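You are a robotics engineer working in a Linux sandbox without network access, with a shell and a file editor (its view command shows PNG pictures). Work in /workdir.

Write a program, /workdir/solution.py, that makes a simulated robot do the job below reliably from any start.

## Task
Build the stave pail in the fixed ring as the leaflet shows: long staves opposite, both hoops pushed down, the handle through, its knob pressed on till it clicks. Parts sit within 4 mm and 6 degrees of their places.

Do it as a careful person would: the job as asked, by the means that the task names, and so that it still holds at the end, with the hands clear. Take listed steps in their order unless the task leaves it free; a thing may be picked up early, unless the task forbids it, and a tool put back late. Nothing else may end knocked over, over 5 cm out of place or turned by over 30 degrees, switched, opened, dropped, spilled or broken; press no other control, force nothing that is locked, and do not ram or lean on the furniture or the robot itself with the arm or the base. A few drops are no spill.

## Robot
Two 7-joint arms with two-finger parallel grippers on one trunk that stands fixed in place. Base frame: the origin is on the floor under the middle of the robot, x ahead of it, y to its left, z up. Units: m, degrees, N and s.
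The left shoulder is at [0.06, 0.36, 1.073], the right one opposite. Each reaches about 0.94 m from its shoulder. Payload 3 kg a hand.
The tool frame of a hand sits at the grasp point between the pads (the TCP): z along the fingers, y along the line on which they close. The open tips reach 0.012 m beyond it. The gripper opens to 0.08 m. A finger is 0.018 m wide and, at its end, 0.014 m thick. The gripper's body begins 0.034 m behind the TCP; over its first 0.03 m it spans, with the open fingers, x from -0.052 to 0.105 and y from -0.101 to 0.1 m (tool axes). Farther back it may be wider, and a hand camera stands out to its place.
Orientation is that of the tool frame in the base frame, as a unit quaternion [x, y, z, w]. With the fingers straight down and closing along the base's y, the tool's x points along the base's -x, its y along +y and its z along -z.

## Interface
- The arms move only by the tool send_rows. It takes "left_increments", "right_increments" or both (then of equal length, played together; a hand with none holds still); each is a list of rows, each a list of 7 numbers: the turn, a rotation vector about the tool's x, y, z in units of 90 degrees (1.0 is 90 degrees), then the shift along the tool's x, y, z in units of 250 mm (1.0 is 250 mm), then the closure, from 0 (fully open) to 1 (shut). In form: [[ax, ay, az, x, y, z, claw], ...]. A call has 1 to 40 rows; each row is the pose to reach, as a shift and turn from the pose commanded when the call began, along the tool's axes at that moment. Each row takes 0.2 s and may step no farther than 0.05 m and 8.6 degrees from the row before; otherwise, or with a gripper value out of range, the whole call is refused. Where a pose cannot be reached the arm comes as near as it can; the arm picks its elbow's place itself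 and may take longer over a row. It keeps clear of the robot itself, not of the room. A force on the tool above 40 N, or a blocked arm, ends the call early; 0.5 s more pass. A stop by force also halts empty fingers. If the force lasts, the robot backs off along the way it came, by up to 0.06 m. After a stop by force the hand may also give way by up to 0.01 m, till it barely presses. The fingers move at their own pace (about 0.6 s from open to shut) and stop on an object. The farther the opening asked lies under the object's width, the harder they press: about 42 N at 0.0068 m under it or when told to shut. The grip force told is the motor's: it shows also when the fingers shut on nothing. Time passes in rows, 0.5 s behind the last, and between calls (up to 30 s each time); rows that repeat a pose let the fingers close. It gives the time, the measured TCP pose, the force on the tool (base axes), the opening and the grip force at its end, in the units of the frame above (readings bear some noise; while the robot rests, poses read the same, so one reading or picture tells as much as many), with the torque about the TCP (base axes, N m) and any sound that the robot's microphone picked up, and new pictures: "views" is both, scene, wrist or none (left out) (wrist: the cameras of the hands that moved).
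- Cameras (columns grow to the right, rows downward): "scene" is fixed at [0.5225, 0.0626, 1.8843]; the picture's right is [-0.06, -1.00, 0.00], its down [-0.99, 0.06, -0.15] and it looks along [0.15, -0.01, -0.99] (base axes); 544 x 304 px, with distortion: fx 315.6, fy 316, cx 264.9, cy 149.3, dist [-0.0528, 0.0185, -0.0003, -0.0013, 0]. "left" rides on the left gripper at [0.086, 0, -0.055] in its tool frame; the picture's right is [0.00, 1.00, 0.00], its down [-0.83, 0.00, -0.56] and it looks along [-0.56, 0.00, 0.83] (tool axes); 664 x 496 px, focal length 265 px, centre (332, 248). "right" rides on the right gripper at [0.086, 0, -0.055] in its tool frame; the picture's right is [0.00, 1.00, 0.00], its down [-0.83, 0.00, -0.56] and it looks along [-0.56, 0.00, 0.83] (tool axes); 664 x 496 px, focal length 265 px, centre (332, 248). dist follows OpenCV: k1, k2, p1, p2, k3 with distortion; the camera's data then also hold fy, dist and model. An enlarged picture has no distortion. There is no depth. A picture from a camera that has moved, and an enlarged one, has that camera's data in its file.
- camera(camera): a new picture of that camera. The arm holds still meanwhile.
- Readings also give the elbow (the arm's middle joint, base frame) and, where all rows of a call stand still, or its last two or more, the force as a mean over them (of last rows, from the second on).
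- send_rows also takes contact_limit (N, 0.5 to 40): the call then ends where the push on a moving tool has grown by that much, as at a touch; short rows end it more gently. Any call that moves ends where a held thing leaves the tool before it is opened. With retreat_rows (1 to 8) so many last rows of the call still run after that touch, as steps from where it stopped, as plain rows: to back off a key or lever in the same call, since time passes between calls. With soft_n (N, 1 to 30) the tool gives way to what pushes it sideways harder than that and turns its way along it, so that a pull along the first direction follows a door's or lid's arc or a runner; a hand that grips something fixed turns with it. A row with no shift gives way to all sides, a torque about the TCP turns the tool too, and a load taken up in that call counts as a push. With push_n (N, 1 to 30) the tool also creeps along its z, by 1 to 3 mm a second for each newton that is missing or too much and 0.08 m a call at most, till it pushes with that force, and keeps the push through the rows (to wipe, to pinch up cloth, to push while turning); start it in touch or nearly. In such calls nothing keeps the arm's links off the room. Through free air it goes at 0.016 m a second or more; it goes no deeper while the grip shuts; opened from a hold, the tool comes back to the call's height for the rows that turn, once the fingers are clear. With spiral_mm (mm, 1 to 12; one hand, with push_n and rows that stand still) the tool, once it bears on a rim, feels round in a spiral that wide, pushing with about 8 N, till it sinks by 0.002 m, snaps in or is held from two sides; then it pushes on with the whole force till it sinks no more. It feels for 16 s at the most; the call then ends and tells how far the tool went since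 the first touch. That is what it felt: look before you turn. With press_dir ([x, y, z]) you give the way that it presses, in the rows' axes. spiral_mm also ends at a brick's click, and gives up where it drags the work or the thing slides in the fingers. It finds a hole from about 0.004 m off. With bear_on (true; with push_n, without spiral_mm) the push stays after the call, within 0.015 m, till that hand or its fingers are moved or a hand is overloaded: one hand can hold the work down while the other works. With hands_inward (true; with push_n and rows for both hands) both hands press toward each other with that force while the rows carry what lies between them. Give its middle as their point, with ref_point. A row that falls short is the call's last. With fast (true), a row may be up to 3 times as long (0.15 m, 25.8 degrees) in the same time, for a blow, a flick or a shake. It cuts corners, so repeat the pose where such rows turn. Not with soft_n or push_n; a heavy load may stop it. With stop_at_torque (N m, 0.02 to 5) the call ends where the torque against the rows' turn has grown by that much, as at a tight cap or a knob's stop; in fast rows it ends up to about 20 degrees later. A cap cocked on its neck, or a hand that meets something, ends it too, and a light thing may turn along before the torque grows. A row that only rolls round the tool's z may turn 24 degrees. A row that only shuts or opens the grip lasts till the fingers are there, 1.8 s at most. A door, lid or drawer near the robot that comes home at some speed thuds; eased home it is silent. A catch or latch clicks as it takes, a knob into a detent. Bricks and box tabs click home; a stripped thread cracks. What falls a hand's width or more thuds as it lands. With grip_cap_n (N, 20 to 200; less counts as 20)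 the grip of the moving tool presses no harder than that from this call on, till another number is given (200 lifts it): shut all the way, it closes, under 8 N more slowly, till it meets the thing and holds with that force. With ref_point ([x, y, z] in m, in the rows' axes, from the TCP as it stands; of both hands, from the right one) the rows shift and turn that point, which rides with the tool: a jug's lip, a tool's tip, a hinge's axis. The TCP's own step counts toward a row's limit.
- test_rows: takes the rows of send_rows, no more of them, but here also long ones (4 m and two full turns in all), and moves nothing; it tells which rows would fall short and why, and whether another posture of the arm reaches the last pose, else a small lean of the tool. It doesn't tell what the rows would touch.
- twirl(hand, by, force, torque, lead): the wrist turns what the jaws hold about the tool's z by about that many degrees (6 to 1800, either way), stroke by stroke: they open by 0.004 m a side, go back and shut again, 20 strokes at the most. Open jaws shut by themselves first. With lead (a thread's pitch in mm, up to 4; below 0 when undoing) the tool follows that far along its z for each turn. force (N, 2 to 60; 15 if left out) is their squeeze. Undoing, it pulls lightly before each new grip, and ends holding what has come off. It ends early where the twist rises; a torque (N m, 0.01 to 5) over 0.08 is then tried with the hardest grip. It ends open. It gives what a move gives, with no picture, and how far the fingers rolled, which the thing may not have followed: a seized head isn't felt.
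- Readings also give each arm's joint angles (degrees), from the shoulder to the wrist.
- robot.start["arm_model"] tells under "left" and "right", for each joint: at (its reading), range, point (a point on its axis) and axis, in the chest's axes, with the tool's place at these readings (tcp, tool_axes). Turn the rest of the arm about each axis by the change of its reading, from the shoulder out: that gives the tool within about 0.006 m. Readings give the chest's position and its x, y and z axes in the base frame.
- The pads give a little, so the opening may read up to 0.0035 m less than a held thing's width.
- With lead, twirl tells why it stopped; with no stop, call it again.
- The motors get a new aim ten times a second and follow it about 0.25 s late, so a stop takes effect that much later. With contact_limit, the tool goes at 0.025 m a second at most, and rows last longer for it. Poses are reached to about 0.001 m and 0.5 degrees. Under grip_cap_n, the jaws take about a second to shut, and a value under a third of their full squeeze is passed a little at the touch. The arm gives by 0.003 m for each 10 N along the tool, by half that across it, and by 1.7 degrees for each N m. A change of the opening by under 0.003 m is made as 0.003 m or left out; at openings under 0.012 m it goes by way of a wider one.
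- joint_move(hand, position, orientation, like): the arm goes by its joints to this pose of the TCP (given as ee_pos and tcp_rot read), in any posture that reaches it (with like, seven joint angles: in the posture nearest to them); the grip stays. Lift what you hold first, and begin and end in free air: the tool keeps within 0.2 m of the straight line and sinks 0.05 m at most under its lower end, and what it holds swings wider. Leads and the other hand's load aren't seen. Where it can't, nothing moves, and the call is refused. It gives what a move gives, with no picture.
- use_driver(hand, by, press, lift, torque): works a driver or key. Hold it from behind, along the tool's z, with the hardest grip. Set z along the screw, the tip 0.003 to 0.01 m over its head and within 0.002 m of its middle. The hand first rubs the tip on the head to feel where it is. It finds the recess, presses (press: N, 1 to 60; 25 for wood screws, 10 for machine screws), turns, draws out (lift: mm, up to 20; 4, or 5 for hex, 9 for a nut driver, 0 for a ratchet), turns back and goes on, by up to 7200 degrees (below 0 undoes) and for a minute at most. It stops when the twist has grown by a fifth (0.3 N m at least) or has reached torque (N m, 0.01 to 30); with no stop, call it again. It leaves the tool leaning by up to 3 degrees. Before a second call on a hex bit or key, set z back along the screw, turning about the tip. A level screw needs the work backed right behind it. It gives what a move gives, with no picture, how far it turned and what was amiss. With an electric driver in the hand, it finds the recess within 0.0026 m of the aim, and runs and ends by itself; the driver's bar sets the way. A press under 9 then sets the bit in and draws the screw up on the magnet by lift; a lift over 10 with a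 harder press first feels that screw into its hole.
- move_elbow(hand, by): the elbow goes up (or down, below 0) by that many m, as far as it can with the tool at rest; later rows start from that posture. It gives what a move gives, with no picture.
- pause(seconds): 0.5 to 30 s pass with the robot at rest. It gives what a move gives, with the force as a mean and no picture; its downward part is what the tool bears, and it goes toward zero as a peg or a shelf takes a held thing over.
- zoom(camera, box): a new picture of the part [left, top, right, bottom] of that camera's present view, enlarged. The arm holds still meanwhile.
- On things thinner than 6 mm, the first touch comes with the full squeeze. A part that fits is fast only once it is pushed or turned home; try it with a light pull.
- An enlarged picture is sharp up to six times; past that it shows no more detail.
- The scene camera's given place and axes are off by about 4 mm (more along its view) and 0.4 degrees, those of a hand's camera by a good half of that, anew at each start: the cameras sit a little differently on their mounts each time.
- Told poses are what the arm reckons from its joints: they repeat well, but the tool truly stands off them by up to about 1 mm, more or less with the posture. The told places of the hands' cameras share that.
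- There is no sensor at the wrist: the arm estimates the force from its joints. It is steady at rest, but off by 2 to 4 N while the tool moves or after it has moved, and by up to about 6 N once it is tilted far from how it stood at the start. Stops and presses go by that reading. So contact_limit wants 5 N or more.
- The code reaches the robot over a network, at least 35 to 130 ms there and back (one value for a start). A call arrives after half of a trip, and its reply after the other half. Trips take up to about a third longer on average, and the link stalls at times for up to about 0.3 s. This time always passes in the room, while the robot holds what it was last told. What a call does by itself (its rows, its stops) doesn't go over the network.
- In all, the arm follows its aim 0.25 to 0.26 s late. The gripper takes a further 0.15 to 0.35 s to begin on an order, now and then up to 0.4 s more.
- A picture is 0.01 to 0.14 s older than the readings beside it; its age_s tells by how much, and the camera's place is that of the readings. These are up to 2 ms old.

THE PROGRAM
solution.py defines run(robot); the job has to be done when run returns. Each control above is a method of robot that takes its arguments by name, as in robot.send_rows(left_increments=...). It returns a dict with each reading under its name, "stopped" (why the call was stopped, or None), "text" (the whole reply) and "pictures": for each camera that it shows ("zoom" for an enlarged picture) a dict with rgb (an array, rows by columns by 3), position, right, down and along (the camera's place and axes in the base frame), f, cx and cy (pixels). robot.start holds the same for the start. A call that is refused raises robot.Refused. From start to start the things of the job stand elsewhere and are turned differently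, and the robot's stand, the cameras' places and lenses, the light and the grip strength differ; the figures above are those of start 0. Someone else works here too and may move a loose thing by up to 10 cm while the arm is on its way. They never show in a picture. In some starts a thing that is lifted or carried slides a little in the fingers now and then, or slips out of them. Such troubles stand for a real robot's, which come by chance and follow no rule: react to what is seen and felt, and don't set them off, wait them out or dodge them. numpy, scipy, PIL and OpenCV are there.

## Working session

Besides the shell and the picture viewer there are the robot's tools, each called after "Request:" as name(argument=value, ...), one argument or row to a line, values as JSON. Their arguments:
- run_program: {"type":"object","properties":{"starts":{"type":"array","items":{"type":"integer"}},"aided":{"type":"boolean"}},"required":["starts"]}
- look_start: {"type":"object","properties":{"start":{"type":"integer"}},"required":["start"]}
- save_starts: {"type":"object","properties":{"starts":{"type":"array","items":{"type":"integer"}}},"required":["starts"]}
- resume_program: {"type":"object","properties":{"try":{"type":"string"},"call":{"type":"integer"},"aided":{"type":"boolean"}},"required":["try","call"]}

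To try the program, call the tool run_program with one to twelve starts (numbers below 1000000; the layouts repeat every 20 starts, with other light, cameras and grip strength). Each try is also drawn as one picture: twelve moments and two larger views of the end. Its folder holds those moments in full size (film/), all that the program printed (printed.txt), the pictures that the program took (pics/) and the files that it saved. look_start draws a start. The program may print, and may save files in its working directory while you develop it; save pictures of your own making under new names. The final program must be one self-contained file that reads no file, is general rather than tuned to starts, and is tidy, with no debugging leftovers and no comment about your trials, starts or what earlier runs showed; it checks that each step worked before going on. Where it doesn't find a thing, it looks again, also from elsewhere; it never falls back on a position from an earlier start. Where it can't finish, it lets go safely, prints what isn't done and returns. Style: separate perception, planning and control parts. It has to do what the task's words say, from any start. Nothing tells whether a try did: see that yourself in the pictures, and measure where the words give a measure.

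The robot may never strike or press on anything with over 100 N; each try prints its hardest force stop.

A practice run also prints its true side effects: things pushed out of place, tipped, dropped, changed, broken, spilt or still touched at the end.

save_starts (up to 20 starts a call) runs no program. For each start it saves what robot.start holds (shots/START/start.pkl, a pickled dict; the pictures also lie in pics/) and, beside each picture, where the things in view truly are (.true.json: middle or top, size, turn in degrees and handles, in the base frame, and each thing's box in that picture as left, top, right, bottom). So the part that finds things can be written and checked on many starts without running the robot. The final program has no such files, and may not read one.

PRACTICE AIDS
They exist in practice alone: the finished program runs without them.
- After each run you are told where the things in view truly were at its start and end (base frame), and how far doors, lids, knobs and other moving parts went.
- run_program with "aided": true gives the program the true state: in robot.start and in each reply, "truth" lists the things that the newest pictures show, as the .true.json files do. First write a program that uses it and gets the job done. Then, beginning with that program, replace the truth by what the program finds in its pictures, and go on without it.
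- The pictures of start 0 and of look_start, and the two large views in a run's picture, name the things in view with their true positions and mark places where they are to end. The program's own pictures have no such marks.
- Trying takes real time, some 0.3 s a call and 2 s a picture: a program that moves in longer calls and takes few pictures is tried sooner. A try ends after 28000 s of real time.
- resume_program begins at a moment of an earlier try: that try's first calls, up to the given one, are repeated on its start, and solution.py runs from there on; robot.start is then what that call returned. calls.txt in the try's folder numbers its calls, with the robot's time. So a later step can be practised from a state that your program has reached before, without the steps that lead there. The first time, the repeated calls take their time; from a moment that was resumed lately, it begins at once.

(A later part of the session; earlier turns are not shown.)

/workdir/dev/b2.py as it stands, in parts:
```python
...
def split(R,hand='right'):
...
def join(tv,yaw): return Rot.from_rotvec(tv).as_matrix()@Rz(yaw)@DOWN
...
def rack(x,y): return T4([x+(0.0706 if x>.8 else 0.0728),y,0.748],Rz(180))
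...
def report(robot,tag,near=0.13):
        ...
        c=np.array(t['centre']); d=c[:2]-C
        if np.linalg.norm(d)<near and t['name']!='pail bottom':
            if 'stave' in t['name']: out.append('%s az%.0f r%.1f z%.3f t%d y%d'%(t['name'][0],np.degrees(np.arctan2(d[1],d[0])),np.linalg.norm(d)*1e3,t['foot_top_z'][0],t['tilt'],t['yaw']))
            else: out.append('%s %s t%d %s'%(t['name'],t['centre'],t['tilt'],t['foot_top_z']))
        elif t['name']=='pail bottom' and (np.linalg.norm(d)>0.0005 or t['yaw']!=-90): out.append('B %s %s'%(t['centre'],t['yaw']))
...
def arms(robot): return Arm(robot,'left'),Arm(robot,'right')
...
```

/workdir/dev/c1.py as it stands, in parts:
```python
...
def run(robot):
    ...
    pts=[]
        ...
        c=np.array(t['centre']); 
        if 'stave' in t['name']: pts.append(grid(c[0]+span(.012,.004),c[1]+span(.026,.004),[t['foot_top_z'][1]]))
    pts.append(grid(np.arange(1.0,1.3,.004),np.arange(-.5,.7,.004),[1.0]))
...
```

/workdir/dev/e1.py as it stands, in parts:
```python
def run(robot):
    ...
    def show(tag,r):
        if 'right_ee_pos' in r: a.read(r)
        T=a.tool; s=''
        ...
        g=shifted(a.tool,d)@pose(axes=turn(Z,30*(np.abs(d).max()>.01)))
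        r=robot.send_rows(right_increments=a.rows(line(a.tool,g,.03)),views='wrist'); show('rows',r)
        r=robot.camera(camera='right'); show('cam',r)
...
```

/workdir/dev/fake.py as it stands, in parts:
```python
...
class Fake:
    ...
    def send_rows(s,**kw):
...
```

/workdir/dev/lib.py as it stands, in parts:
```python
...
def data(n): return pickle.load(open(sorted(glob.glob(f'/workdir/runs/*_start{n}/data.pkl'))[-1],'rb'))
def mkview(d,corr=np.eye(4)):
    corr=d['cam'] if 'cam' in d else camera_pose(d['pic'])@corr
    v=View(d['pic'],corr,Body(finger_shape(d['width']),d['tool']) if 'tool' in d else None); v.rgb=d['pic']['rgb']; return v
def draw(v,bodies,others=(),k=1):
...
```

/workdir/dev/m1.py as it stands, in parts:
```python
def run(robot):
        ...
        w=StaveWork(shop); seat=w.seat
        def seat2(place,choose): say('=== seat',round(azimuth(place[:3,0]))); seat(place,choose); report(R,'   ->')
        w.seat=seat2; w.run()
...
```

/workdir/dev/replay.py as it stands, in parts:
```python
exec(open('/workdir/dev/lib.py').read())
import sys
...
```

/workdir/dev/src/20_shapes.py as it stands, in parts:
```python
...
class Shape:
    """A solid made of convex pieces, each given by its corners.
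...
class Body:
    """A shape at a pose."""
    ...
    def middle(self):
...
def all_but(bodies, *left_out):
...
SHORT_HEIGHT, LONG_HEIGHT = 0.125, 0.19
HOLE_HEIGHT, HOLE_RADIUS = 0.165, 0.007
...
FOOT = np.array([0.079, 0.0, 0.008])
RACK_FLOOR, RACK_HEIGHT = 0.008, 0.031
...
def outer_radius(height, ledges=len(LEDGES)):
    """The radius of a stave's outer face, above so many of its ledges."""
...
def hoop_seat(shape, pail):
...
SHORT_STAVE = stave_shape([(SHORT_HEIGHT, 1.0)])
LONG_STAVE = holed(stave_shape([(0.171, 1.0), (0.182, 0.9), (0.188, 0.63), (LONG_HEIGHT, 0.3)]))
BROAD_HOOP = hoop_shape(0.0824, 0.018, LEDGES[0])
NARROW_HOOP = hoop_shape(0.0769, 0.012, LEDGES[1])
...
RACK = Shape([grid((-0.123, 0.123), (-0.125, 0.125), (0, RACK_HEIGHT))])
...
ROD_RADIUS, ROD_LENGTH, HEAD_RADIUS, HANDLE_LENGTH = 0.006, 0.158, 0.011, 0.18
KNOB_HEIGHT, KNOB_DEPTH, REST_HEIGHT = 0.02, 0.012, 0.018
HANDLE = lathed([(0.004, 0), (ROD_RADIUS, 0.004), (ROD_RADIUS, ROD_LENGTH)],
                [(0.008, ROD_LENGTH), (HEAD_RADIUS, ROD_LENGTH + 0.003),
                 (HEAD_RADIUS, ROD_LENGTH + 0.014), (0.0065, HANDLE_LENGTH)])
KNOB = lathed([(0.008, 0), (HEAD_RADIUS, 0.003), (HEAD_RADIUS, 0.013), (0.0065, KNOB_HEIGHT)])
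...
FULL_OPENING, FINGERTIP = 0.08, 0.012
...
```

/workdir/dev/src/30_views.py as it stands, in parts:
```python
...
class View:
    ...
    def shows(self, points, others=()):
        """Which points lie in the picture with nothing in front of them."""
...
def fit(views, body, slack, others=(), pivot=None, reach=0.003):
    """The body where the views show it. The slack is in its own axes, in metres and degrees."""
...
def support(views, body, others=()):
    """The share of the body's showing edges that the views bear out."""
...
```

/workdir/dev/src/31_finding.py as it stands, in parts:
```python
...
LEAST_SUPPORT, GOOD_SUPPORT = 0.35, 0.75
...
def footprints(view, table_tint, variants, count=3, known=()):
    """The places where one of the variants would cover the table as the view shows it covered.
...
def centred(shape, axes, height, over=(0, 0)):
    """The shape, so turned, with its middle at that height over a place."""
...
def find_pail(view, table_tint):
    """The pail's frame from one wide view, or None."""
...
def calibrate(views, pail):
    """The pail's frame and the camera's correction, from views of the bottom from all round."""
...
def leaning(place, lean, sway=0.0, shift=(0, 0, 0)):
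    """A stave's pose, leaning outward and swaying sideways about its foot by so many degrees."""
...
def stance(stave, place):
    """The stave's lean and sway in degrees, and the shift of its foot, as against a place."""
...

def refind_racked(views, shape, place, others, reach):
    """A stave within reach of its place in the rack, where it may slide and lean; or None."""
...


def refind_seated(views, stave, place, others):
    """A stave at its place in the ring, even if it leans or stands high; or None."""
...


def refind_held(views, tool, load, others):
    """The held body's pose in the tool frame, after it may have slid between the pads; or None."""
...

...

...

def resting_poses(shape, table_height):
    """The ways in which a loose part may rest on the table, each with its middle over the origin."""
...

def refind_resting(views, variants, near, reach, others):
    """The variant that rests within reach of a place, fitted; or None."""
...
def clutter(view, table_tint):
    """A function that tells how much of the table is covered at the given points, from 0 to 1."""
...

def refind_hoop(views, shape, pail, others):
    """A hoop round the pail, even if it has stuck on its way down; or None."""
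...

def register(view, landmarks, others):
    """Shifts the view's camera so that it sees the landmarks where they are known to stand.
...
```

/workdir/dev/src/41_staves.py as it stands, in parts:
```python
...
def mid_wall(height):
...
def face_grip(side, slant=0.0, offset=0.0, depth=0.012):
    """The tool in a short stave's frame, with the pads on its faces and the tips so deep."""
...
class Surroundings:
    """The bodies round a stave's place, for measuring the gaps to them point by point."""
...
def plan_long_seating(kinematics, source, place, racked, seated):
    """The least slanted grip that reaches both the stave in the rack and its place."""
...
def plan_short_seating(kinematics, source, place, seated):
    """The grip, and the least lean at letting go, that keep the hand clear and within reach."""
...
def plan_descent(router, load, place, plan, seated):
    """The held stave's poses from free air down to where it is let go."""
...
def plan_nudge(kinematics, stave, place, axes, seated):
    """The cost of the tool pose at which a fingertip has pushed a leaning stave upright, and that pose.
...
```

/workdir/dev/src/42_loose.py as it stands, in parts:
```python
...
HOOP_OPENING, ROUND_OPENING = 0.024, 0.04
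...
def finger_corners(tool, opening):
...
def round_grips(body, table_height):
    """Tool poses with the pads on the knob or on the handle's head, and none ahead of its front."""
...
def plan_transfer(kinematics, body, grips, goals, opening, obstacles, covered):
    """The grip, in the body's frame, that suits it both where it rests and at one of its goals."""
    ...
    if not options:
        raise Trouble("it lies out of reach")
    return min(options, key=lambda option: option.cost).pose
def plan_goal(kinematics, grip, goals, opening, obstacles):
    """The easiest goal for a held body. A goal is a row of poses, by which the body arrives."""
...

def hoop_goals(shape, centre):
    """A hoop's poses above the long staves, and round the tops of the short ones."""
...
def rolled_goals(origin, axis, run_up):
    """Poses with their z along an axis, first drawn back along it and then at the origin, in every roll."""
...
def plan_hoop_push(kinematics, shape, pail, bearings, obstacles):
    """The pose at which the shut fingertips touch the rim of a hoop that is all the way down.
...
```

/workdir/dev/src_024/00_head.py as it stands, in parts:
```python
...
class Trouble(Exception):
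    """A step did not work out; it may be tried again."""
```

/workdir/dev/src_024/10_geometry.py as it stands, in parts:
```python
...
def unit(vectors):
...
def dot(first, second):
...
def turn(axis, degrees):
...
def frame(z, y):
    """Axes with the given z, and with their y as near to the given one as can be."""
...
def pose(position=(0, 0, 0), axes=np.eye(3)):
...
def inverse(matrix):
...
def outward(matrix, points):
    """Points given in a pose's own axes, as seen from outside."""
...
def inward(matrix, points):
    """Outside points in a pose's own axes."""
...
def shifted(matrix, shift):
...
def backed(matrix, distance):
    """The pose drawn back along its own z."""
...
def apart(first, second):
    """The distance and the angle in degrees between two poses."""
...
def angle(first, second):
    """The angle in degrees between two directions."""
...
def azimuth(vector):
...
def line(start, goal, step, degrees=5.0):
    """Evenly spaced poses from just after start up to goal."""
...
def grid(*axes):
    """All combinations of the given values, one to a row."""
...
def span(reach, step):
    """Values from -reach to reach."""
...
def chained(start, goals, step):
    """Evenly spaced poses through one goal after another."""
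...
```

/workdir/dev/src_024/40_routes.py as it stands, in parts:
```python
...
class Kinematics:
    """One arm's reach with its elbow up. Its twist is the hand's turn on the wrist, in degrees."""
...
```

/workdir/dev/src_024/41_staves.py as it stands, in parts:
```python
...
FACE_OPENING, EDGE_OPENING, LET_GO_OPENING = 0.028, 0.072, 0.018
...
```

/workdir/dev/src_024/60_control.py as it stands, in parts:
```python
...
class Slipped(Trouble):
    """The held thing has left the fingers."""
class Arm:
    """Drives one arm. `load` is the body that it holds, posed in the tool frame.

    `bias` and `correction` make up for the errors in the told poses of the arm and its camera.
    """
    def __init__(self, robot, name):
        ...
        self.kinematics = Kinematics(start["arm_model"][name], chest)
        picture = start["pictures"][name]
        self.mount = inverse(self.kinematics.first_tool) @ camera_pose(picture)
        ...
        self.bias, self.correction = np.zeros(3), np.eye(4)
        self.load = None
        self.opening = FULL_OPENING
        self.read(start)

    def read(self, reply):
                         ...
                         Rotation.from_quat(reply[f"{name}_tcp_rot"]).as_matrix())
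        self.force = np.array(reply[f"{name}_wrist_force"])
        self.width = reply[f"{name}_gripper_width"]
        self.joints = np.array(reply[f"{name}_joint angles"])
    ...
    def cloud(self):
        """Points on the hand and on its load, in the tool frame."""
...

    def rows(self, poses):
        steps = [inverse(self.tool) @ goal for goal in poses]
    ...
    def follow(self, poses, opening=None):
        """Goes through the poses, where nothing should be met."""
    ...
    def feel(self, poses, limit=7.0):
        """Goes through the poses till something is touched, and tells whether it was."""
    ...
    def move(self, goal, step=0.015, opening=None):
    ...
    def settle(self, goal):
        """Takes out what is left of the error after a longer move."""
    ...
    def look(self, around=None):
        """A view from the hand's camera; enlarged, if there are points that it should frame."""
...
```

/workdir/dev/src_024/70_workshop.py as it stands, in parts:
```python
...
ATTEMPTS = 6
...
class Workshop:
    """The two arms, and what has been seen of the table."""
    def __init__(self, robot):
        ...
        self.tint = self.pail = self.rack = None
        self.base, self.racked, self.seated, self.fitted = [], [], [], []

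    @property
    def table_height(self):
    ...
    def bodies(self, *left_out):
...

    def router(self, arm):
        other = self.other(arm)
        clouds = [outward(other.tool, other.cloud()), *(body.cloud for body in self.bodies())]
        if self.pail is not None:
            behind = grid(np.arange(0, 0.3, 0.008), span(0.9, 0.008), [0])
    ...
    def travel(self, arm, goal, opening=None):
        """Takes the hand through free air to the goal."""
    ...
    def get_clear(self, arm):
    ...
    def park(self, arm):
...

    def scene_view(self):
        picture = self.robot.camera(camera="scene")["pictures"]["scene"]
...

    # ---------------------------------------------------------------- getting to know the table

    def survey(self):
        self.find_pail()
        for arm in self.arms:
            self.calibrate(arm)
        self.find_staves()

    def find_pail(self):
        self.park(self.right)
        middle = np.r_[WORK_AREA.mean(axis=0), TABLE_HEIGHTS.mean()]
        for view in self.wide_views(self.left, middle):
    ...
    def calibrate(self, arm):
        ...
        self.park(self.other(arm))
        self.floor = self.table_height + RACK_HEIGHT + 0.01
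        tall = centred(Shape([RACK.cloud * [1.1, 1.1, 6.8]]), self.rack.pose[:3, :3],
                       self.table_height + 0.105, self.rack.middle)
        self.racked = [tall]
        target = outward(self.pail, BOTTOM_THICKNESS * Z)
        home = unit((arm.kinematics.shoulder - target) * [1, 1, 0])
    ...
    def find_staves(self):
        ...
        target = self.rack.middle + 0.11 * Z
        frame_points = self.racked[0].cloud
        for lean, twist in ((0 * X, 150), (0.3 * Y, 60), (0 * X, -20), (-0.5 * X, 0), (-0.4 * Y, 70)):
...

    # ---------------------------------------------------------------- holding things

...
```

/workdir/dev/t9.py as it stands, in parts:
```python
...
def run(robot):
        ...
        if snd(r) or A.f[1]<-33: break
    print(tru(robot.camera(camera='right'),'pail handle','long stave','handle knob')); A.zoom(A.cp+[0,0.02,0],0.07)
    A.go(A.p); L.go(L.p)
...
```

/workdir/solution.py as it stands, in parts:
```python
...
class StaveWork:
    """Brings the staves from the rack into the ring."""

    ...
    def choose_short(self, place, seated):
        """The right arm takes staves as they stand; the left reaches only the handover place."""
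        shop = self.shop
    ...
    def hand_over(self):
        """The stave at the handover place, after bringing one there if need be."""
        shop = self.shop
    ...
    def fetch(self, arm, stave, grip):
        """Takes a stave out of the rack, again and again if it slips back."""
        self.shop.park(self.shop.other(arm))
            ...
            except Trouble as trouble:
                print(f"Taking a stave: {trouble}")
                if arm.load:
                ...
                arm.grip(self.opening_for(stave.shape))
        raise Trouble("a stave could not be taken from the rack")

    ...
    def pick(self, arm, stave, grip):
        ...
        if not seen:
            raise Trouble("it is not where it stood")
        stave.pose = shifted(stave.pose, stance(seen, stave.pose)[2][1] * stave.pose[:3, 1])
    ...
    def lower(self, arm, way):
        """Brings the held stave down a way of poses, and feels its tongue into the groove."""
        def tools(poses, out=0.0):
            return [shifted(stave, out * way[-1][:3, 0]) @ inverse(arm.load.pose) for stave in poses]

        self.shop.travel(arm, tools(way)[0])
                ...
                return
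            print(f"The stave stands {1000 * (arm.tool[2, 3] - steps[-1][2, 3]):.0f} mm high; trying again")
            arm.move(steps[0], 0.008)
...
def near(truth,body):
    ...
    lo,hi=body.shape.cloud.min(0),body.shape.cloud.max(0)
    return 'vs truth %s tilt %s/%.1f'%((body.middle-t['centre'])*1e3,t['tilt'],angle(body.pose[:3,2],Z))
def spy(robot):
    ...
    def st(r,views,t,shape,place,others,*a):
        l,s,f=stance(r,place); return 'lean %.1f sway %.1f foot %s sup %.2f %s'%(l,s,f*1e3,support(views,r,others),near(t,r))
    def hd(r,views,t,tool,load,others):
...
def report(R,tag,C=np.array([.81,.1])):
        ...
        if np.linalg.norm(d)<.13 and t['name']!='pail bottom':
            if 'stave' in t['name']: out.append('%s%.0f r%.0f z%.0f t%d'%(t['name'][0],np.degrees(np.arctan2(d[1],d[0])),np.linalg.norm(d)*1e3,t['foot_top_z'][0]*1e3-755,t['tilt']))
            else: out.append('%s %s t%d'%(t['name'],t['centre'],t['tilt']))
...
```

```bash
cd /workdir; python3 - <<'E'
p='dev/src/60_control.py'; s=open(p).read()
s=s.replace('''    """Drives one arm. `load` is the body that it holds, posed in the tool frame.

''','''    """Drives one arm. `load` is the body that it holds, posed in the tool frame, and `source` is
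    the tool's pose when it took that body.

''')
s=s.replace("""        self.load = None
        self.opening = FULL_OPENING
""","""        self.load = self.source = None
        self.opening = FULL_OPENING
""")
s=s.replace("""        self.force = np.array(reply[f"{name}_wrist_force"])
""","")
s=s.replace('''    def rows(self, poses):''','''    def held(self):
        return Body(self.load.shape, self.tool @ self.load.pose)

    def holding(self, load_pose):
        """The tool pose that brings the load to a pose."""
        return load_pose @ inverse(self.load.pose)

    def rows(self, poses):''')
s=s.rstrip('\n')+'''


def shift_together(robot, shifts):
    """Shifts both hands at once, each by its own small vector, and returns the robot's reply."""
    reply = robot.send_rows(**{f"{arm.name}_increments": arm.rows([shifted(arm.tool, shift)] * 2)
                               for arm, shift in shifts.items()})
    for arm in shifts:
        arm.read(reply)
    return reply


'''
open(p,'w').write(s)

p='dev/src/70_workshop.py'; s=open(p).read()
s=s.replace('''        self.base, self.racked, self.seated, self.fitted = [], [], [], []
''','''        self.base, self.racked, self.seated, self.fitted = [], [], [], []
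        self.keep_out = np.zeros((0, 3))
''')
s=s.replace('''    def router(self, arm):
        other = self.other(arm)
        clouds = [outward(other.tool, other.cloud()), *(body.cloud for body in self.bodies())]
''','''    def obstacles(self, arm):
        """Points on all that the hand has to keep off."""
        other = self.other(arm)
        return np.concatenate([self.keep_out, outward(other.tool, other.cloud()),
                               *(body.cloud for body in self.bodies())])

    def router(self, arm):
        clouds = [self.obstacles(arm)]
''')
a=s.index("    def scene_view"); b=s.index("    # ---------------------------------------------------------------- getting")
s=s[:a]+'''    def views_of(self, arm, target, distance, leans, around=None):
        """Views from above, one after another for as long as they are wanted.

        Each leans so far toward the arm's shoulder and so far to the side.
        """
        home = unit((arm.kinematics.shoulder - target) * [1, 1, 0])
        for toward, aside in leans:
            yield self.view(arm, target, Z + toward * home + aside * np.cross(Z, home), distance, 0, around)

    def wide_views(self, arm, target):
        return self.views_of(arm, target, 0.42, ((0.1, 0), (0.7, 0), (0.4, 0.4), (0.4, -0.4)))

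'''+s[b:]
s=s.replace('''        tall = centred(Shape([RACK.cloud * [1.1, 1.1, 6.8]]), self.rack.pose[:3, :3],
                       self.table_height + 0.105, self.rack.middle)
        self.racked = [tall]
''','')
s=s.replace('''        self.floor = self.table_height + RACK_HEIGHT + 0.01
''','')
s=s.replace('''        self.find_pail()
        for arm in self.arms:
            self.calibrate(arm)
        self.find_staves()
''','''        self.find_pail()
        self.floor = self.table_height + RACK_HEIGHT + 0.01
        self.keep_out = outward(self.rack.pose, grid(span(0.135, 0.01), span(0.135, 0.01), [0.21]))
        for arm in self.arms:
            self.calibrate(arm)
        self.find_staves()
        self.floor, self.keep_out = self.table_height + RACK_HEIGHT, np.zeros((0, 3))
''')
s=s.replace("frame_points = self.racked[0].cloud","frame_points = np.concatenate([self.keep_out, self.rack.cloud])")
s=s.replace("""                    self.floor = self.table_height + RACK_HEIGHT
                    return""","""                    return""")
a=s.index("    # ---------------------------------------------------------------- holding things")
s=s[:a]+'''    def locate(self, arm, shape):
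        """Finds a loose part on the table, and makes sure of it from nearby. Returns the last view too."""
        variants = resting_poses(shape, self.table_height)
        target = self.pail[:3, 3] + 0.2 * unit(arm.kinematics.shoulder * Y) - 0.1 * X
        for wide in self.wide_views(arm, target):
            for rough in footprints(wide, self.tint, variants, 3, self.bodies()):
                around = rough.middle + 1.2 * (rough.cloud - rough.middle) + 0.04 * unit(rough.cloud - rough.middle)
                views = list(self.views_of(arm, rough.middle, 0.16 + shape.radius, ((0.7, 0), (0.1, 0)), around))
                body = refind_resting(views, variants, rough.middle, 0.01, self.bodies())
                if body:
                    return body, views[-1]
        raise Trouble("it is nowhere to be seen")

    # ---------------------------------------------------------------- holding things

    def fetch(self, arm, shape, grips_on, goals, opening, widths):
        """Picks a loose part off the table, again and again if it has been moved or slips away."""
        for _ in range(ATTEMPTS):
            body, view = self.locate(arm, shape)
            grip = plan_transfer(arm.kinematics, body, grips_on(body), goals, opening,
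                                 self.obstacles(arm), clutter(view, self.tint))
            try:
                self.travel(arm, self.hover_over(arm, body.pose @ grip, opening, Z, 0.05), opening)
                body = refind_resting([arm.look(body.cloud)], [body], body.middle, 0.006, self.bodies())
                if not body:
                    raise Trouble("it is no longer where it lay")
                self.close_in(arm, body.pose @ grip, Z)
                self.take(arm, body, widths)
                return
            except Trouble as trouble:
                print(f"Picking up a part: {trouble}")
                self.put_back(arm, opening)
        raise Trouble("it could not be picked up")

    @staticmethod
    def close_in(arm, goal, way):
        """Brings the open fingers round a thing, coming from that way."""
        arm.move(shifted(goal, 0.025 * way))
        if arm.feel(line(arm.tool, goal, 0.005), 9):
            raise Trouble("the fingers met something")

    def take(self, arm, body, widths):
        """Shuts the fingers on the body, lifts it and sees how it lies in the hand."""
        arm.grip(0.0)
        if not widths[0] < arm.width < widths[1]:
            raise Trouble("the fingers did not close on it")
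        arm.load, arm.source = Body(body.shape, inverse(arm.tool) @ body.pose), arm.tool
        arm.move(shifted(arm.tool, 0.06 * Z), 0.012)
        if arm.width < widths[0]:
            arm.load = None
            raise Slipped("it slipped out of the fingers")
        self.check_load(arm)

    def check_load(self, arm):
        """Sees how the load lies in the hand by now, if it shows."""
        view = arm.look(arm.held().cloud)
        arm.load = refind_held([view], arm.tool, arm.load, self.bodies()) or arm.load

    def put_back(self, arm, opening):
        """Sets a load down where it was taken, and opens the fingers."""
        if arm.load:
            self.travel(arm, shifted(arm.source, 0.06 * Z))
            arm.feel(line(arm.tool, shifted(arm.source, 0.001 * Z), 0.005))
        arm.grip(opening)
        arm.load = None


'''
open(p,'w').write(s)
E
cat > dev/src/71_stavework.py <<'E'
# ======================================================================================
# The job: the staves
# ======================================================================================

class StaveWork:
    """Brings the staves from the rack into the ring."""

    # The leaflet's order: the long ones, the far four, the near four.
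    LONG_PLACES = (-90, 90)
    SHORT_PLACES = (-54, -18, 18, 54, 234, 126, 198, 162)
    MOST_LEAN = 3.5

    def __init__(self, shop):
        self.shop = shop
        self.places = {}
        self.handover = min(self.racked(SHORT_STAVE), key=lambda stave: self.distance(shop.left, stave)).pose

    @staticmethod
    def distance(arm, body):
        return np.linalg.norm(body.middle - arm.kinematics.shoulder)

    def racked(self, shape):
        return [stave for stave in self.shop.racked if stave.shape is shape]

    def run(self):
        for places, choose in ((self.LONG_PLACES, self.choose_long), (self.SHORT_PLACES, self.choose_short)):
            for degrees in places:
                arm = self.seat(self.shop.pail @ pose(axes=turn(Z, degrees)), choose)
                self.inspect(arm)

    def choose_long(self, place, seated):
        shop = self.shop
        stave = min(self.racked(LONG_STAVE), key=lambda body: body.middle[1])
        racked = Surroundings(all_but(shop.racked, stave), stave.pose)
        plans = {arm: plan_long_seating(arm.kinematics, stave.pose, place, racked, seated) for arm in shop.arms}
        arm = min(plans, key=lambda arm: plans[arm].cost)
        return arm, stave, plans[arm]

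    def choose_short(self, place, seated):
        """The right arm takes staves as they stand; the left reaches only the handover place."""
        shop = self.shop
        stave = min(self.racked(SHORT_STAVE), key=lambda body: self.distance(shop.right, body))
        plan = plan_short_seating(shop.right.kinematics, stave.pose, place, seated)
        if plan.cost < 3:
            return shop.right, stave, plan
        other_plan = plan_short_seating(shop.left.kinematics, self.handover, place, seated)
        if other_plan.cost > plan.cost:
            return shop.right, stave, plan
        return shop.left, self.hand_over(), other_plan

    def hand_over(self):
        """The stave at the handover place, after bringing one there if need be."""
        shop = self.shop
        for stave in self.racked(SHORT_STAVE):
            if np.linalg.norm(stave.middle - outward(self.handover, SHORT_STAVE.middle)) < 0.02:
                return stave
        stave = max(self.racked(SHORT_STAVE), key=lambda body: self.distance(shop.right, body))
        self.fetch(shop.right, stave, face_grip(1, depth=0.016))
        return self.put_in_rack(shop.right, self.handover)

    def seat(self, place, choose):
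        """Stands a stave at its place, taking it afresh if that fails. Returns the arm that did it."""
        shop = self.shop
        seated = Surroundings(shop.seated, place)
        for _ in range(ATTEMPTS):
            arm, stave, plan = choose(place, seated)
            self.fetch(arm, stave, plan.grip)
            try:
                self.lower(arm, lambda: plan_descent(shop.router(arm), arm.load, place, plan, seated))
            except Slipped:
                raise
            except Trouble as trouble:
                print(f"Seating a stave: {trouble}")
                self.put_in_rack(arm, stave.pose)
                continue
            self.let_go(arm, place, seated)
            stave.pose = place
            shop.seated.append(stave)
            self.places[stave] = place
            return arm
        raise Trouble("a stave could not be seated")

    # ---------------------------------------------------------------- out of the rack

    def fetch(self, arm, stave, grip):
        """Takes a stave out of the rack, again and again if it slips back."""
        self.shop.park(self.shop.other(arm))
        for _ in range(ATTEMPTS):
            try:
                self.pick(arm, stave, grip)
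                return
            except Trouble as trouble:
                print(f"Taking a stave: {trouble}")
                self.shop.put_back(arm, self.opening_for(stave.shape))
                self.shop.racked = [*all_but(self.shop.racked, stave), stave]
                self.look_for(arm, stave)
        raise Trouble("a stave could not be taken from the rack")

    @staticmethod
    def opening_for(shape):
        return EDGE_OPENING if shape is LONG_STAVE else FACE_OPENING

    def look_for(self, arm, stave):
        """Finds the stave again, anywhere along its row of the rack."""
        shop, views = self.shop, []
        around = np.concatenate([stave.cloud + reach * stave.pose[:3, 1] for reach in (-0.11, 0.11)])
        for view in shop.views_of(arm, stave.middle, 0.27, ((0.1, 0), (0.3, 0.4), (0.3, -0.4)), around):
            views.append(view)
            for reach in (0.015, 0.11):
                seen = refind_racked(views, stave.shape, stave.pose, shop.bodies(stave), reach)
                if seen and all(other.distance(seen.middle[None])[0] > 0.01 for other in all_but(shop.racked, stave)):
                    stave.pose = slid_to(stave, seen)
                    return
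        raise Trouble("the stave is no longer in the rack")

    def pick(self, arm, stave, grip):
        shop, opening = self.shop, self.opening_for(stave.shape)
        shop.travel(arm, shop.hover_over(arm, stave.pose @ grip, opening), opening)
        seen = refind_racked([arm.look(stave.cloud)], stave.shape, stave.pose, shop.bodies(stave), 0.012)
        if not seen:
            raise Trouble("it is not where it stood")
        stave.pose = slid_to(stave, seen)
        upright = stave.pose @ grip
        shop.close_in(arm, pose((seen.pose @ grip)[:3, 3], upright[:3, :3]), -upright[:3, 2])
        if abs(stance(seen, stave.pose)[0]) > 1.5:
            arm.move(upright, 0.004)
        shop.racked.remove(stave)
        shop.take(arm, stave, (0.038, 0.05) if stave.shape is LONG_STAVE else (0.007, 0.0125))

    def put_in_rack(self, arm, place):
        stave = Body(arm.load.shape, place)
        self.lower(arm, lambda: [leaning(place, 0, 0, (0.0005, 0, rise)) for rise in (0.06, 0.04, 0.002)])
        arm.grip(self.opening_for(stave.shape))
        arm.load = None
        self.shop.racked.append(stave)
        self.shop.get_clear(arm)
        return stave

    # ---------------------------------------------------------------- into a groove

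    def lower(self, arm, plan_way):
        """Brings the held stave down a way of poses, and feels its tongue into the groove.

        The way is planned once more over the place, as the stave may have slid in the fingers.
        """
        def tools(poses, out=0.0):
            return [arm.holding(shifted(stave, out * way[-1][:3, 0])) for stave in poses]

        self.shop.travel(arm, arm.holding(plan_way()[0]))
        self.shop.check_load(arm)
        way = plan_way()
        low = max(k for k, stave in enumerate(way) if stave[2, 3] > way[-1][2, 3] + 0.028)
        arm.follow(chained(arm.tool, tools(way[:low + 1]), 0.015))
        for out in (0, 0.0015, -0.0015, 0.003, -0.003):
            self.shop.check_load(arm)
            steps = tools(way[low:], out)
            arm.settle(steps[0])
            arm.feel(chained(arm.tool, steps[1:], 0.004))
            if arm.tool[2, 3] < steps[-1][2, 3] + 0.0025:
                return
            print(f"The stave stands {1000 * (arm.tool[2, 3] - steps[-1][2, 3]):.0f} mm high; trying again")
            arm.move(steps[0], 0.008)
        arm.follow(chained(arm.tool, tools(way[low::-1]), 0.015))
        raise Trouble("its tongue does not find the groove")

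    def let_go(self, arm, place, seated):
        stave, arm.load = arm.held(), None
        if stave.shape is LONG_STAVE:
            arm.grip(EDGE_OPENING)
        elif stance(stave, place)[0] > -3:
            arm.grip(LET_GO_OPENING)
        else:
            _, upright = plan_nudge(arm.kinematics, stave, place, arm.tool[:3, :3], seated)
            arm.grip(LET_GO_OPENING)
            arm.follow(line(arm.tool, upright, 0.003, 2) + [upright], NUDGE_OPENING)
        arm.move(backed(arm.tool, 0.025), 0.008)

    # ---------------------------------------------------------------- standing straight

    def inspect(self, arm):
        """Sees that all seated staves stand in the groove, and sets upright those that lean."""
        for _ in range(ATTEMPTS):
            self.measure(arm)
            stave = max(self.places, key=lambda body: abs(stance(body, self.places[body])[0]))
            if abs(stance(stave, self.places[stave])[0]) < self.MOST_LEAN:
                return
            print("A stave leans; setting it upright")
            arm = self.straighten(stave)
        raise Trouble("a stave does not stay upright")

    def measure(self, arm):
        shop, views = self.shop, []
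        around = np.concatenate([body.cloud for body in shop.base + shop.seated])
        for view in shop.views_of(arm, outward(shop.pail, 0.09 * Z), 0.27, ((0.3, 0), (0.5, 0.5), (0.5, -0.5)), around):
            views.append(view)
            seen = {stave: refind_seated(views, stave, place, shop.bodies(stave))
                    for stave, place in self.places.items()}
            if all(seen[stave] and stance(seen[stave], place)[2][2] < 0.004 for stave, place in self.places.items()):
                for stave in seen:
                    stave.pose = seen[stave].pose
                return
        raise Trouble("a stave does not stand in the groove")

    def straighten(self, stave):
        shop, place = self.shop, self.places[stave]
        seated = Surroundings(all_but(shop.seated, stave), place)
        plans = [(*plan_nudge(arm.kinematics, stave, place, (place @ face_grip(side, slant))[:3, :3], seated), arm)
                 for arm, side, slant in itertools.product(shop.arms, (-1, 1), (-15, 15))]
        _, upright, arm = min(plans, key=lambda plan: plan[0])
        height = 2 * stave.shape.middle[2] - 0.007
        way = outward(stave.pose, [mid_wall(height), 0, height]) - outward(upright, FINGERTIP * Z)
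        astride = shifted(upright, dot(way, place[:3, 0]) * place[:3, 0])
        shop.park(shop.other(arm))
        shop.travel(arm, shop.hover_over(arm, astride, NUDGE_OPENING), NUDGE_OPENING)
        shop.close_in(arm, astride, -astride[:3, 2])
        arm.follow(line(arm.tool, upright, 0.003) + [upright])
        arm.move(backed(arm.tool, 0.025), 0.008)
        return arm


E
cat > dev/src/72_hoopwork.py <<'E'
# ======================================================================================
# The job: the hoops
# ======================================================================================

class HoopWork:
    """Lays a hoop over the staves and pushes it down to its ledge."""

    WIDTHS = (0.001, 0.005)

    def __init__(self, shop, shape):
        self.shop, self.shape = shop, shape
        self.hoop = Body(shape, hoop_seat(shape, shop.pail))

    def run(self):
        shop = self.shop
        shop.park(shop.right)
        self.lay_on(shop.left)
        shop.fitted.append(self.hoop)
        self.measure(shop.left)
        for _ in range(3):
            self.push(shop.left, range(100, 181, 5))
            self.push(shop.right, range(260, 179, -5))
            self.measure(shop.right)
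            distance, tilt = self.error()
            if distance < 0.0025 and tilt < 2:
                return
            print(f"The hoop is still {1000 * distance:.0f} mm off its ledge")
        raise Trouble("the hoop does not go down")

    def error(self):
        seat = hoop_seat(self.shape, self.shop.pail)
        return np.linalg.norm(self.hoop.pose[:3, 3] - seat[:3, 3]), angle(self.hoop.pose[:3, 2], Z)

    def lay_on(self, arm):
        shop = self.shop
        goals = hoop_goals(self.shape, centre_of_tops(shop.seated, shop.pail))
        for _ in range(ATTEMPTS):
            shop.fetch(arm, self.shape, hoop_grips, goals, HOOP_OPENING, self.WIDTHS)
            try:
                self.lower(arm, goals)
                return
            except Trouble as trouble:
                print(f"Laying a hoop on: {trouble}")
                shop.put_back(arm, HOOP_OPENING)
        raise Trouble("the hoop could not be laid on")

    def lower(self, arm, goals):
        """The inner finger cannot follow below the short staves' tops, so the hoop is let go there."""
        shop = self.shop
        goal = plan_goal(arm.kinematics, inverse(arm.load.pose), goals, LET_GO_OPENING, shop.obstacles(arm))
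        if goal.pose is None:
            raise Trouble("as it is held, the pail is out of reach")
        above, low = goal.pose
        shop.travel(arm, arm.holding(above))
        shop.check_load(arm)
        arm.settle(arm.holding(above))
        arm.move(arm.holding(shifted(low, 0.02 * Z)), 0.008)
        shop.check_load(arm)
        end = arm.holding(low)
        end[2, 3] += shop.pail[2, 3] + SHORT_HEIGHT + 0.002 - finger_corners(end, LET_GO_OPENING)[:, 2].min()
        arm.settle(shifted(end, 0.018 * Z))
        if arm.feel(line(arm.tool, end, 0.003)):
            raise Trouble("it catches on the staves")
        arm.grip(LET_GO_OPENING)
        arm.load = None

    def measure(self, arm):
        shop, views = self.shop, []
        around = np.concatenate([body.cloud for body in shop.seated + shop.base])
        for view in shop.views_of(arm, outward(shop.pail, 0.07 * Z), 0.27, ((1.2, 0), (1, 0.8), (1, -0.8)), around):
            views.append(view)
            seen = refind_hoop(views, self.shape, shop.pail, shop.bodies(self.hoop))
            if seen:
                self.hoop.pose = seen.pose
                return
        raise Trouble("the hoop cannot be seen on the pail")

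    def push(self, arm, bearings):
        """Presses on the hoop's rim with the shut fingertips."""
        shop = self.shop
        shop.park(shop.other(arm))
        touch = plan_hoop_push(arm.kinematics, self.shape, shop.pail, bearings, shop.obstacles(arm))
        rim = self.hoop.cloud[:, 2].max() - (shop.pail[2, 3] + self.shape.ledge + self.shape.height)
        start = shifted(touch, (max(rim, 0) + 0.006) * Z)
        hover = shop.hover_over(arm, start, 0.0)
        shop.travel(arm, hover, 0.0)
        arm.move(start, 0.01)
        arm.settle(start)
        arm.feel(line(arm.tool, shifted(touch, -0.003 * Z), 0.0015), 12)
        arm.move(start, 0.005)
        arm.move(hover, 0.01)


E
cat > dev/src/73_handlework.py <<'E'
# ======================================================================================
# The job: the handle and its knob
# ======================================================================================

class HandleWork:
    """The left hand puts the handle through, and holds it while the right presses the knob on."""

    WIDTHS = (0.017, 0.025)
    PLAY = 0.0015

    def __init__(self, shop):
        self.shop = shop
        self.uprights = sorted((stave for stave in shop.seated if stave.shape is LONG_STAVE),
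                               key=lambda stave: -stave.middle[1])
        self.crowns = np.concatenate([stave.cloud[stave.shape.cloud[:, 2] > SHORT_HEIGHT]
                                      for stave in self.uprights])
        self.entry = self.exit = self.axis = None

    def measure_holes(self):
        shop, views = self.shop, []
        for arm, leans in ((shop.right, ((1.0, -0.8), (1.5, 1.2))), (shop.left, ((1.0, 0.8), (0.1, 0)))):
            shop.park(shop.other(arm))
            views += shop.views_of(arm, self.crowns.mean(axis=0), 0.22, leans, self.crowns)
        for stave in self.uprights:
            others = shop.bodies(stave)
            stave.pose = fit(views, stave, [0.001, 0.002, 0.0005, 1, 1, 1.5], others, FOOT).pose
            if support(views, stave, others) < LEAST_SUPPORT:
                raise Trouble("the long staves cannot be made out")
        self.entry, self.exit = (outward(stave.pose, [outer_radius(HOLE_HEIGHT), 0, HOLE_HEIGHT])
                                 for stave in self.uprights)
        self.axis = unit(self.entry - self.exit)

    # ---------------------------------------------------------------- the handle

    def put_through(self):
        shop, arm = self.shop, self.shop.left
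        self.measure_holes()
        goals = rolled_goals(self.entry - (ROD_LENGTH - self.PLAY) * self.axis, self.axis, ROD_LENGTH + 0.012)
        for _ in range(ATTEMPTS):
            shop.park(shop.right)
            shop.fetch(arm, HANDLE, lambda body: round_grips(body, shop.table_height), goals,
                       ROUND_OPENING, self.WIDTHS)
            try:
                self.thread(arm, goals)
                return
            except Trouble as trouble:
                print(f"Putting the handle through: {trouble}")
                self.draw_out(arm)
                shop.park(shop.right)
                shop.put_back(arm, ROUND_OPENING)
        raise Trouble("the handle could not be put through")

    def thread(self, arm, goals):
        """Goes in by stages, aiming anew before each hole and seeing that the pail has not been pushed."""
        shop = self.shop
        goal = plan_goal(arm.kinematics, inverse(arm.load.pose), goals, ROUND_OPENING, shop.obstacles(arm))
        if goal.pose is None:
            raise Trouble("as it is held, the holes are out of reach")
        before, home = goal.pose
        shop.travel(arm, arm.holding(shifted(before, 0.02 * self.axis)))
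        shop.keep_out = outward(arm.holding(home), arm.cloud())
        shop.view(shop.right, (self.entry + self.exit) / 2, 0.35 * Z - X, 0.26, 0)
        shop.keep_out = np.zeros((0, 3))
        across = np.linalg.norm(self.entry - self.exit)
        offset = self.sight(arm)
        for depth in (-0.008, 0.006, across - 0.02, across - 0.004, ROD_LENGTH - self.PLAY):
            wanted = pose(self.entry - depth * self.axis, home[:3, :3])
            for _ in range(3):
                tool = shifted(arm.holding(wanted), offset)
                if arm.feel(line(arm.tool, tool, 0.004, 1)):
                    raise Trouble("the handle meets something")
                arm.settle(tool)
                offset = self.sight(arm)
                if apart(shifted(arm.held().pose, -offset), wanted)[0] < 0.0008:
                    break

    def sight(self, arm):
        """Sees where the held handle is as against the long staves, with both hands' cameras.

        Returns by how much the arm's told place is off here.
        """
        shop = self.shop
        around = np.concatenate([self.crowns, arm.held().cloud])
        views = [arm.look(around), shop.other(arm).look(around)]
        others = [*shop.bodies(), arm.held()]
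        offsets = [register(view, self.uprights, others) for view in views]
        if any(np.linalg.norm(offset) > 0.003 for offset in offsets):
            raise Trouble("the pail has been pushed")
        load = refind_held(views, shifted(arm.tool, -offsets[0]), arm.load, shop.bodies())
        if not load:
            raise Trouble("the handle cannot be made out")
        arm.load = load
        return offsets[0]

    def draw_out(self, arm):
        self.shop.keep_out = np.zeros((0, 3))
        depth = dot(self.entry - arm.held().pose[:3, 3], self.axis) if arm.load else -1
        if depth > -0.015:
            arm.move(shifted(arm.tool, (depth + 0.02) * self.axis), 0.006)

    # ---------------------------------------------------------------- the knob

    def fit_knob(self):
        shop, arm = self.shop, self.shop.right
        handle = shop.left.held()
        goals = rolled_goals(outward(handle.pose, KNOB_DEPTH * Z), -handle.pose[:3, 2], KNOB_DEPTH + 0.03)
        for _ in range(ATTEMPTS):
            shop.fetch(arm, KNOB, lambda body: round_grips(body, shop.table_height), goals,
                       ROUND_OPENING, self.WIDTHS)
            try:
                self.put_knob_on(arm, goals)
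                break
            except Trouble as trouble:
                print(f"Putting the knob on: {trouble}")
                shop.put_back(arm, ROUND_OPENING)
        else:
            raise Trouble("the knob could not be put on")
        for hand in (arm, shop.left):
            shop.fitted.append(hand.held())
            hand.grip(ROUND_OPENING)
            hand.load = None
        for hand in (arm, shop.left):
            hand.move(backed(hand.tool, 0.04), 0.008)

    def put_knob_on(self, arm, goals):
        shop = self.shop
        goal = plan_goal(arm.kinematics, inverse(arm.load.pose), goals, ROUND_OPENING, shop.obstacles(arm))
        if goal.pose is None:
            raise Trouble("as it is held, the handle's tip is out of reach")
        far, home = goal.pose
        shop.travel(arm, arm.holding(far))
        way = -home[:3, 2]
        for aside in ((0, 0), (0.0015, 0), (-0.0015, 0), (0, 0.0015), (0, -0.0015)):
            tool = arm.holding(shifted(home, -(KNOB_DEPTH + 0.008) * way))
            for gap in (0.008, 0.004):
                arm.move(tool, 0.008)
                arm.settle(tool)
                tool = arm.holding(self.aim_knob(arm, home) @ pose((*aside, KNOB_DEPTH + gap)))
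            arm.settle(tool)
            if self.press(arm, way, 0.004):
                return
            print("The knob has not clicked; trying again")
        arm.move(arm.holding(far), 0.008)
        raise Trouble("the knob does not click")

    def aim_knob(self, arm, home):
        """The knob's pose when it is home, in the places that its own arm tells."""
        shop = self.shop
        handle, upright = shop.left.held(), self.uprights[1]
        tip = outward(handle.pose, np.zeros(3))
        view = arm.look(np.concatenate([arm.held().cloud, tip + 0.03 * grid(*[(-1, 1)] * 3)]))
        arm.load = refind_held([view], arm.tool, arm.load, [*shop.bodies(), handle]) or arm.load
        offset = register(view, [upright], [*shop.bodies(), handle, arm.held()])
        handle = fit([view], handle, [0.0007, 0.0007, 0.001, 0, 0, 0], [*shop.bodies(), arm.held()])
        return pose(outward(handle.pose, KNOB_DEPTH * Z) + offset, home[:3, :3])

    def press(self, arm, way, gap):
        """Presses the knob on while the other hand holds the handle against it. Tells whether it clicked.

        The arms give under the load; how far they have given is the measure of the force.
        """
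        shop, holder = self.shop, self.shop.other(arm)
        starts = {hand: hand.tool for hand in shop.arms}
        sent = {hand: 0.0 for hand in shop.arms}
        gone = dict(sent)
        clicked = False
        while not clicked:
            steps = {arm: 0.0015, holder: -gone[holder]}
            reply = shift_together(shop.robot, {hand: steps[hand] * way for hand in steps})
            for hand in steps:
                sent[hand] += steps[hand]
                gone[hand] = dot(hand.tool[:3, 3] - starts[hand][:3, 3], way)
            clicked = "snap" in reply["text"] or "click" in reply["text"]
            depth, given = gone[arm] - gone[holder] - gap, sent[arm] - gone[arm]
            if reply["stopped"] or given > (0.004 if depth < 0.003 else 0.017) or depth > KNOB_DEPTH + 0.006:
                break
        shift_together(shop.robot, {hand: (gone[hand] - sent[hand]) * way for hand in shop.arms})
        if not clicked:
            arm.move(shifted(starts[arm], -0.004 * way), 0.002)
        return clicked


E
python3 - <<'E'
p='/workdir/dev/src/31_finding.py'; s=open(p).read()
s=s.replace('''def refind_racked(''','''def slid_to(stave, seen):
    """The upright stave's pose, moved along its row in the rack to where it was seen."""
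    return shifted(stave.pose, stance(seen, stave.pose)[2][1] * stave.pose[:3, 1])


def refind_racked(''')
open(p,'w').write(s)
p='/workdir/dev/src/42_loose.py'; s=open(p).read()
s=s.replace('''def hoop_goals(''','''def centre_of_tops(staves, pail):
    """The pail's frame, shifted to the middle of the circle on which the short staves end."""
    top = [outer_radius(SHORT_HEIGHT), 0, SHORT_HEIGHT]
    tops = inward(pail, [outward(stave.pose, top) for stave in staves])[:, :2]
    a, b, _ = np.linalg.lstsq(np.column_stack([2 * tops, np.ones(len(tops))]), dot(tops, tops), rcond=None)[0]
    return pail @ pose((a, b, 0))


def hoop_goals(''')
open(p,'w').write(s)
E
cat > dev/dbg.py <<'E'


import pickle,sys,time as _time
np.set_printoptions(precision=1,suppress=True,linewidth=200)
LOG=[]; CALLS=[0]; QUIET=open('dbg.txt','w'); G=globals()
def say(*a): print('[%d]'%CALLS[0],*a,file=QUIET,flush=True)
_print=print
def print(*a): _print(*a); say('PRINT',*a)
class Spy:
    def __init__(s,r): s._r=r; s.start=r.start; s.Refused=r.Refused; s.truth=r.start.get('truth'); s.pic=None; s.last=None
    def __getattr__(s,n):
        f=getattr(s._r,n)
        def g(**kw):
            CALLS[0]+=1; r=f(**kw)
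            if r.get('pictures'): s.truth=r.get('truth'); s.pic=list(r['pictures'].values())[0]
            if 'time' in r: s.last=r
            for l in r['text'].split('\n'):
                if 'heard' in l or 'out of reach' in l: say('   ',l[:150])
            if r.get('stopped'): say('    STOP',r['stopped'][:70],r['left_wrist_force'],r['right_wrist_force'])
            if 'left_increments' in kw and 'right_increments' in kw: say('   both',r['left_ee_pos'],r['right_ee_pos'],r['left_wrist_force'],r['right_wrist_force'])
            return r
        return g
def nm(shape): return next((k for k,v in G.items() if v is shape),None)
def near(truth,body):
    key={'SHO':'short','LON':'long','BRO':'broad','NAR':'narrow','HAN':'pail handle','KNO':'knob'}[nm(body.shape)[:3]]
    truth=[t for t in truth or [] if key in t['name']]
    if not truth: return ''
    t=min(truth,key=lambda t:np.linalg.norm(np.array(t['centre'])-body.middle))
    return 'vs truth %s tilt %s/%.1f'%((body.middle-t['centre']+OFF)*1e3,t['tilt'],angle(body.pose[:3,2],Z))
OFF=np.zeros(3)
def pack(x):
    if isinstance(x,list): return [pack(y) for y in x]
    if isinstance(x,Body): return (nm(x.shape),x.pose)
    return nm(x) if isinstance(x,Shape) else x
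def spy(robot):
    R=Spy(robot); look=Arm.look
    def look2(s,around=None):
        v=look(s,around); pic=dict(R.pic); pic['rgb']=cv2.imencode('.jpg',np.ascontiguousarray(pic['rgb'],np.uint8),[1,97])[1]
        v.rec=dict(pic=pic,cam=v.pose,tool=s.tool,width=s.width,truth=R.truth,call=CALLS[0],arm=s.name); return v
    Arm.look=look2
    def wrap(name,show):
        f=G[name]
        def g(views,*a):
            a0=[pack(x) for x in a]; r=f(views,*a); t=[x for v in views for x in v.rec.get('truth') or []]
            for v in views: v.rec['cam']=v.pose
            LOG.append(dict(fn=name,views=[v.rec for v in views],args=a0,out=r and r.pose))
            out='NONE' if r is None else show(r,views,t,*a)
            if out: say(name[7:],out)
            return r
        G[name]=g
    def st(r,views,t,shape,place,others,*a):
        l,s,f=stance(r,place); return 'lean %.1f sway %.1f foot %s sup %.2f %s'%(l,s,f*1e3,support(views,r,others),near(t,r))
    def se(r,views,t,stave,place,others):
        l,s,f=stance(r,place); sup=support(views,r,others)
        if abs(l)>1.5 or abs(s)>1.5 or np.abs(f).max()>.002 or sup<.6: return '%.0f '%azimuth(place[:3,0])+st(r,views,t,0,place,others)
    def hd(r,views,t,tool,load,others):
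        b=Body(r.shape,tool@r.pose); d=r.pose@inverse(load.pose)
        return '%s shift %s turn %s sup %.2f %s'%(nm(r.shape)[:3],d[:3,3]*1e3,np.degrees(Rotation.from_matrix(d[:3,:3]).as_rotvec()),support(views,b,others),near(t,b))
    def ot(r,views,t,*a): return '%s %s sup %.2f %s'%(nm(r.shape),r.middle*1e3,support(views,r,a[-1]),near(t,r))
    wrap('refind_racked',st); wrap('refind_seated',se); wrap('refind_held',hd); wrap('refind_resting',ot); wrap('refind_hoop',ot)
    reg=G['register']
    def reg2(v,l,o): r=reg(v,l,o); say('register',v.rec['arm'],r*1e3,'sup',['%.2f'%support([v],b,o) for b in l]); return r
    G['register']=reg2
    return R
def dump(): pickle.dump(LOG,open('log.pkl','wb'))
def save(shop,tag):
    S=dict(call=CALLS[0],arms=[(a.bias,a.correction,a.mount,a.kinematics.__dict__,pack(a.load),a.source,a.opening,a.focal,a.centre,a.picture_size) for a in shop.arms],
      tint=shop.tint,pail=shop.pail,rack=shop.rack.pose,floor=shop.floor,last={k:v for k,v in shop.robot.last.items() if k!='pictures'},**{k:pack(getattr(shop,k)) for k in ('racked','seated','fitted')})
    pickle.dump(S,open('state_%s.pkl'%tag,'wb')); say('STATE',tag)
def restore(R,path):
    S=pickle.load(open(path,'rb')); B=lambda x: x and Body(G[x[0]],x[1]); shop=Workshop.__new__(Workshop); shop.robot=R; arms=[]; CALLS[0]=S['call']; R.last=S['last']
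    for name,t in zip(('left','right'),S['arms']):
        a=Arm.__new__(Arm); a.robot,a.name=R,name; a.kinematics=Kinematics.__new__(Kinematics)
        a.bias,a.correction,a.mount,a.kinematics.__dict__,l,a.source,a.opening,a.focal,a.centre,a.picture_size=t; a.load=B(l); a.read(S['last']); arms.append(a)
    shop.left,shop.right=shop.arms=tuple(arms); shop.tint,shop.floor,shop.rack=S['tint'],S['floor'],Body(RACK,S['rack']); shop.set_pail(S['pail']); shop.keep_out=np.zeros((0,3))
    for k in ('racked','seated','fitted'): setattr(shop,k,[B(x) for x in S[k]])
    OFF[:]=np.array([.81,.1,.755])-shop.pail[:3,3]
    return shop
def report(R,tag,C=np.array([.81,.1])):
    out=[]
    for t in R.truth or []:
        c=np.array(t['centre']); d=c[:2]-C
        if np.linalg.norm(d)<.13 and t['name']!='pail bottom':
            if 'stave' in t['name']: out.append('%s%.0f r%.0f z%.0f t%d'%(t['name'][0],np.degrees(np.arctan2(d[1],d[0])),np.linalg.norm(d)*1e3,t['foot_top_z'][0]*1e3-755,t['tilt']))
            else: out.append('%s %s t%d'%(t['name'],t['centre'],t['tilt']))
    say(tag,' | '.join(out))
def job(robot,first=0,path=None,last=9):
    R=spy(robot); t=_time.time(); shop=restore(R,path) if path else Workshop(R); H=[]
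    seat,insp=StaveWork.seat,StaveWork.inspect
    def seat2(s,place,choose): say('=== seat',round(azimuth(place[:3,0]))); return seat(s,place,choose)
    def insp2(s,arm): insp(s,arm); report(R,'   ->')
    StaveWork.seat,StaveWork.inspect=seat2,insp2
    def survey(): shop.survey(); OFF[:]=np.array([.81,.1,.755])-shop.pail[:3,3]; say('survey',shop.pail[:3,3]*1e3,shop.right.bias*1e3)
    def handle(): H.append(HandleWork(shop)); H[0].put_through()
    def knob(): (H or [HandleWork(shop)])[0].fit_knob(); [shop.park(a) for a in shop.arms]
    steps=[survey,lambda:StaveWork(shop).run(),lambda:HoopWork(shop,BROAD_HOOP).run(),lambda:HoopWork(shop,NARROW_HOOP).run(),handle,knob]
    try:
        for k in range(first,min(last+1,len(steps))): say('######## step',k); steps[k](); report(R,'   =>'); save(shop,str(k))
    finally: dump(); _print('real',round(_time.time()-t))
E
echo 'def run(robot): job(robot)' > dev/m1.py
python3 - <<'E'
p='/workdir/dev/lib.py'; s=open(p).read()
s=s.replace("def mkview(d,corr=np.eye(4)):\n","def mkview(d,corr=np.eye(4)):\n    if d['pic']['rgb'].ndim<3: d['pic']['rgb']=cv2.imdecode(d['pic']['rgb'],1)\n")
open(p,'w').write(s)
E
dev/b.sh dev/m1.py; cat dev/fake.py | head -60
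```

```text
import pickle, numpy as np
from scipy.spatial.transform import Rotation as Rot
import json
class Fake:
    """kinematic stand-in: rows are reached exactly"""
    def __init__(s,n,S):
        s.S=S; s.start=pickle.load(open(f'/workdir/shots/{n}/start.pkl','rb')); s.st=dict(s.start)
        t=json.load(open(f'/workdir/shots/{n}/pics/000_scene.true.json')); s.start['truth']=t if isinstance(t,list) else t['things']
        s.k={h:S.Kinematics(s.start['arm_model'][h],S.pose(s.start['chest position'])) for h in('left','right')}; s.rows=0
    def send_rows(s,**kw):
        S=s.S
        for h in('left','right'):
            if h+'_increments' in kw:
                r=np.array(kw[h+'_increments'][-1]); s.rows+=len(kw[h+'_increments'])
                T=S.pose(s.st[h+'_ee_pos'],Rot.from_quat(s.st[h+'_tcp_rot']).as_matrix())@S.pose(r[3:6]*.25,S.rotation(r[:3]*np.pi/2))
                s.st[h+'_ee_pos']=T[:3,3]; s.st[h+'_tcp_rot']=Rot.from_matrix(T[:3,:3]).as_quat(); k=s.k[h]
                q=list(s.st[h+'_joint angles']); q[6]=(k.wrist_angles(T)[0]-k.twist_zero)*k.sense; s.st[h+'_joint angles']=q; s.st[h+'_gripper_width']=.08*(1-r[6])
        return dict(s.st,stopped=None,text='')
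    def camera(s,camera): return s.start
    def zoom(s,camera,box): return dict(pictures=dict(zoom=s.start['pictures'][camera]))
```

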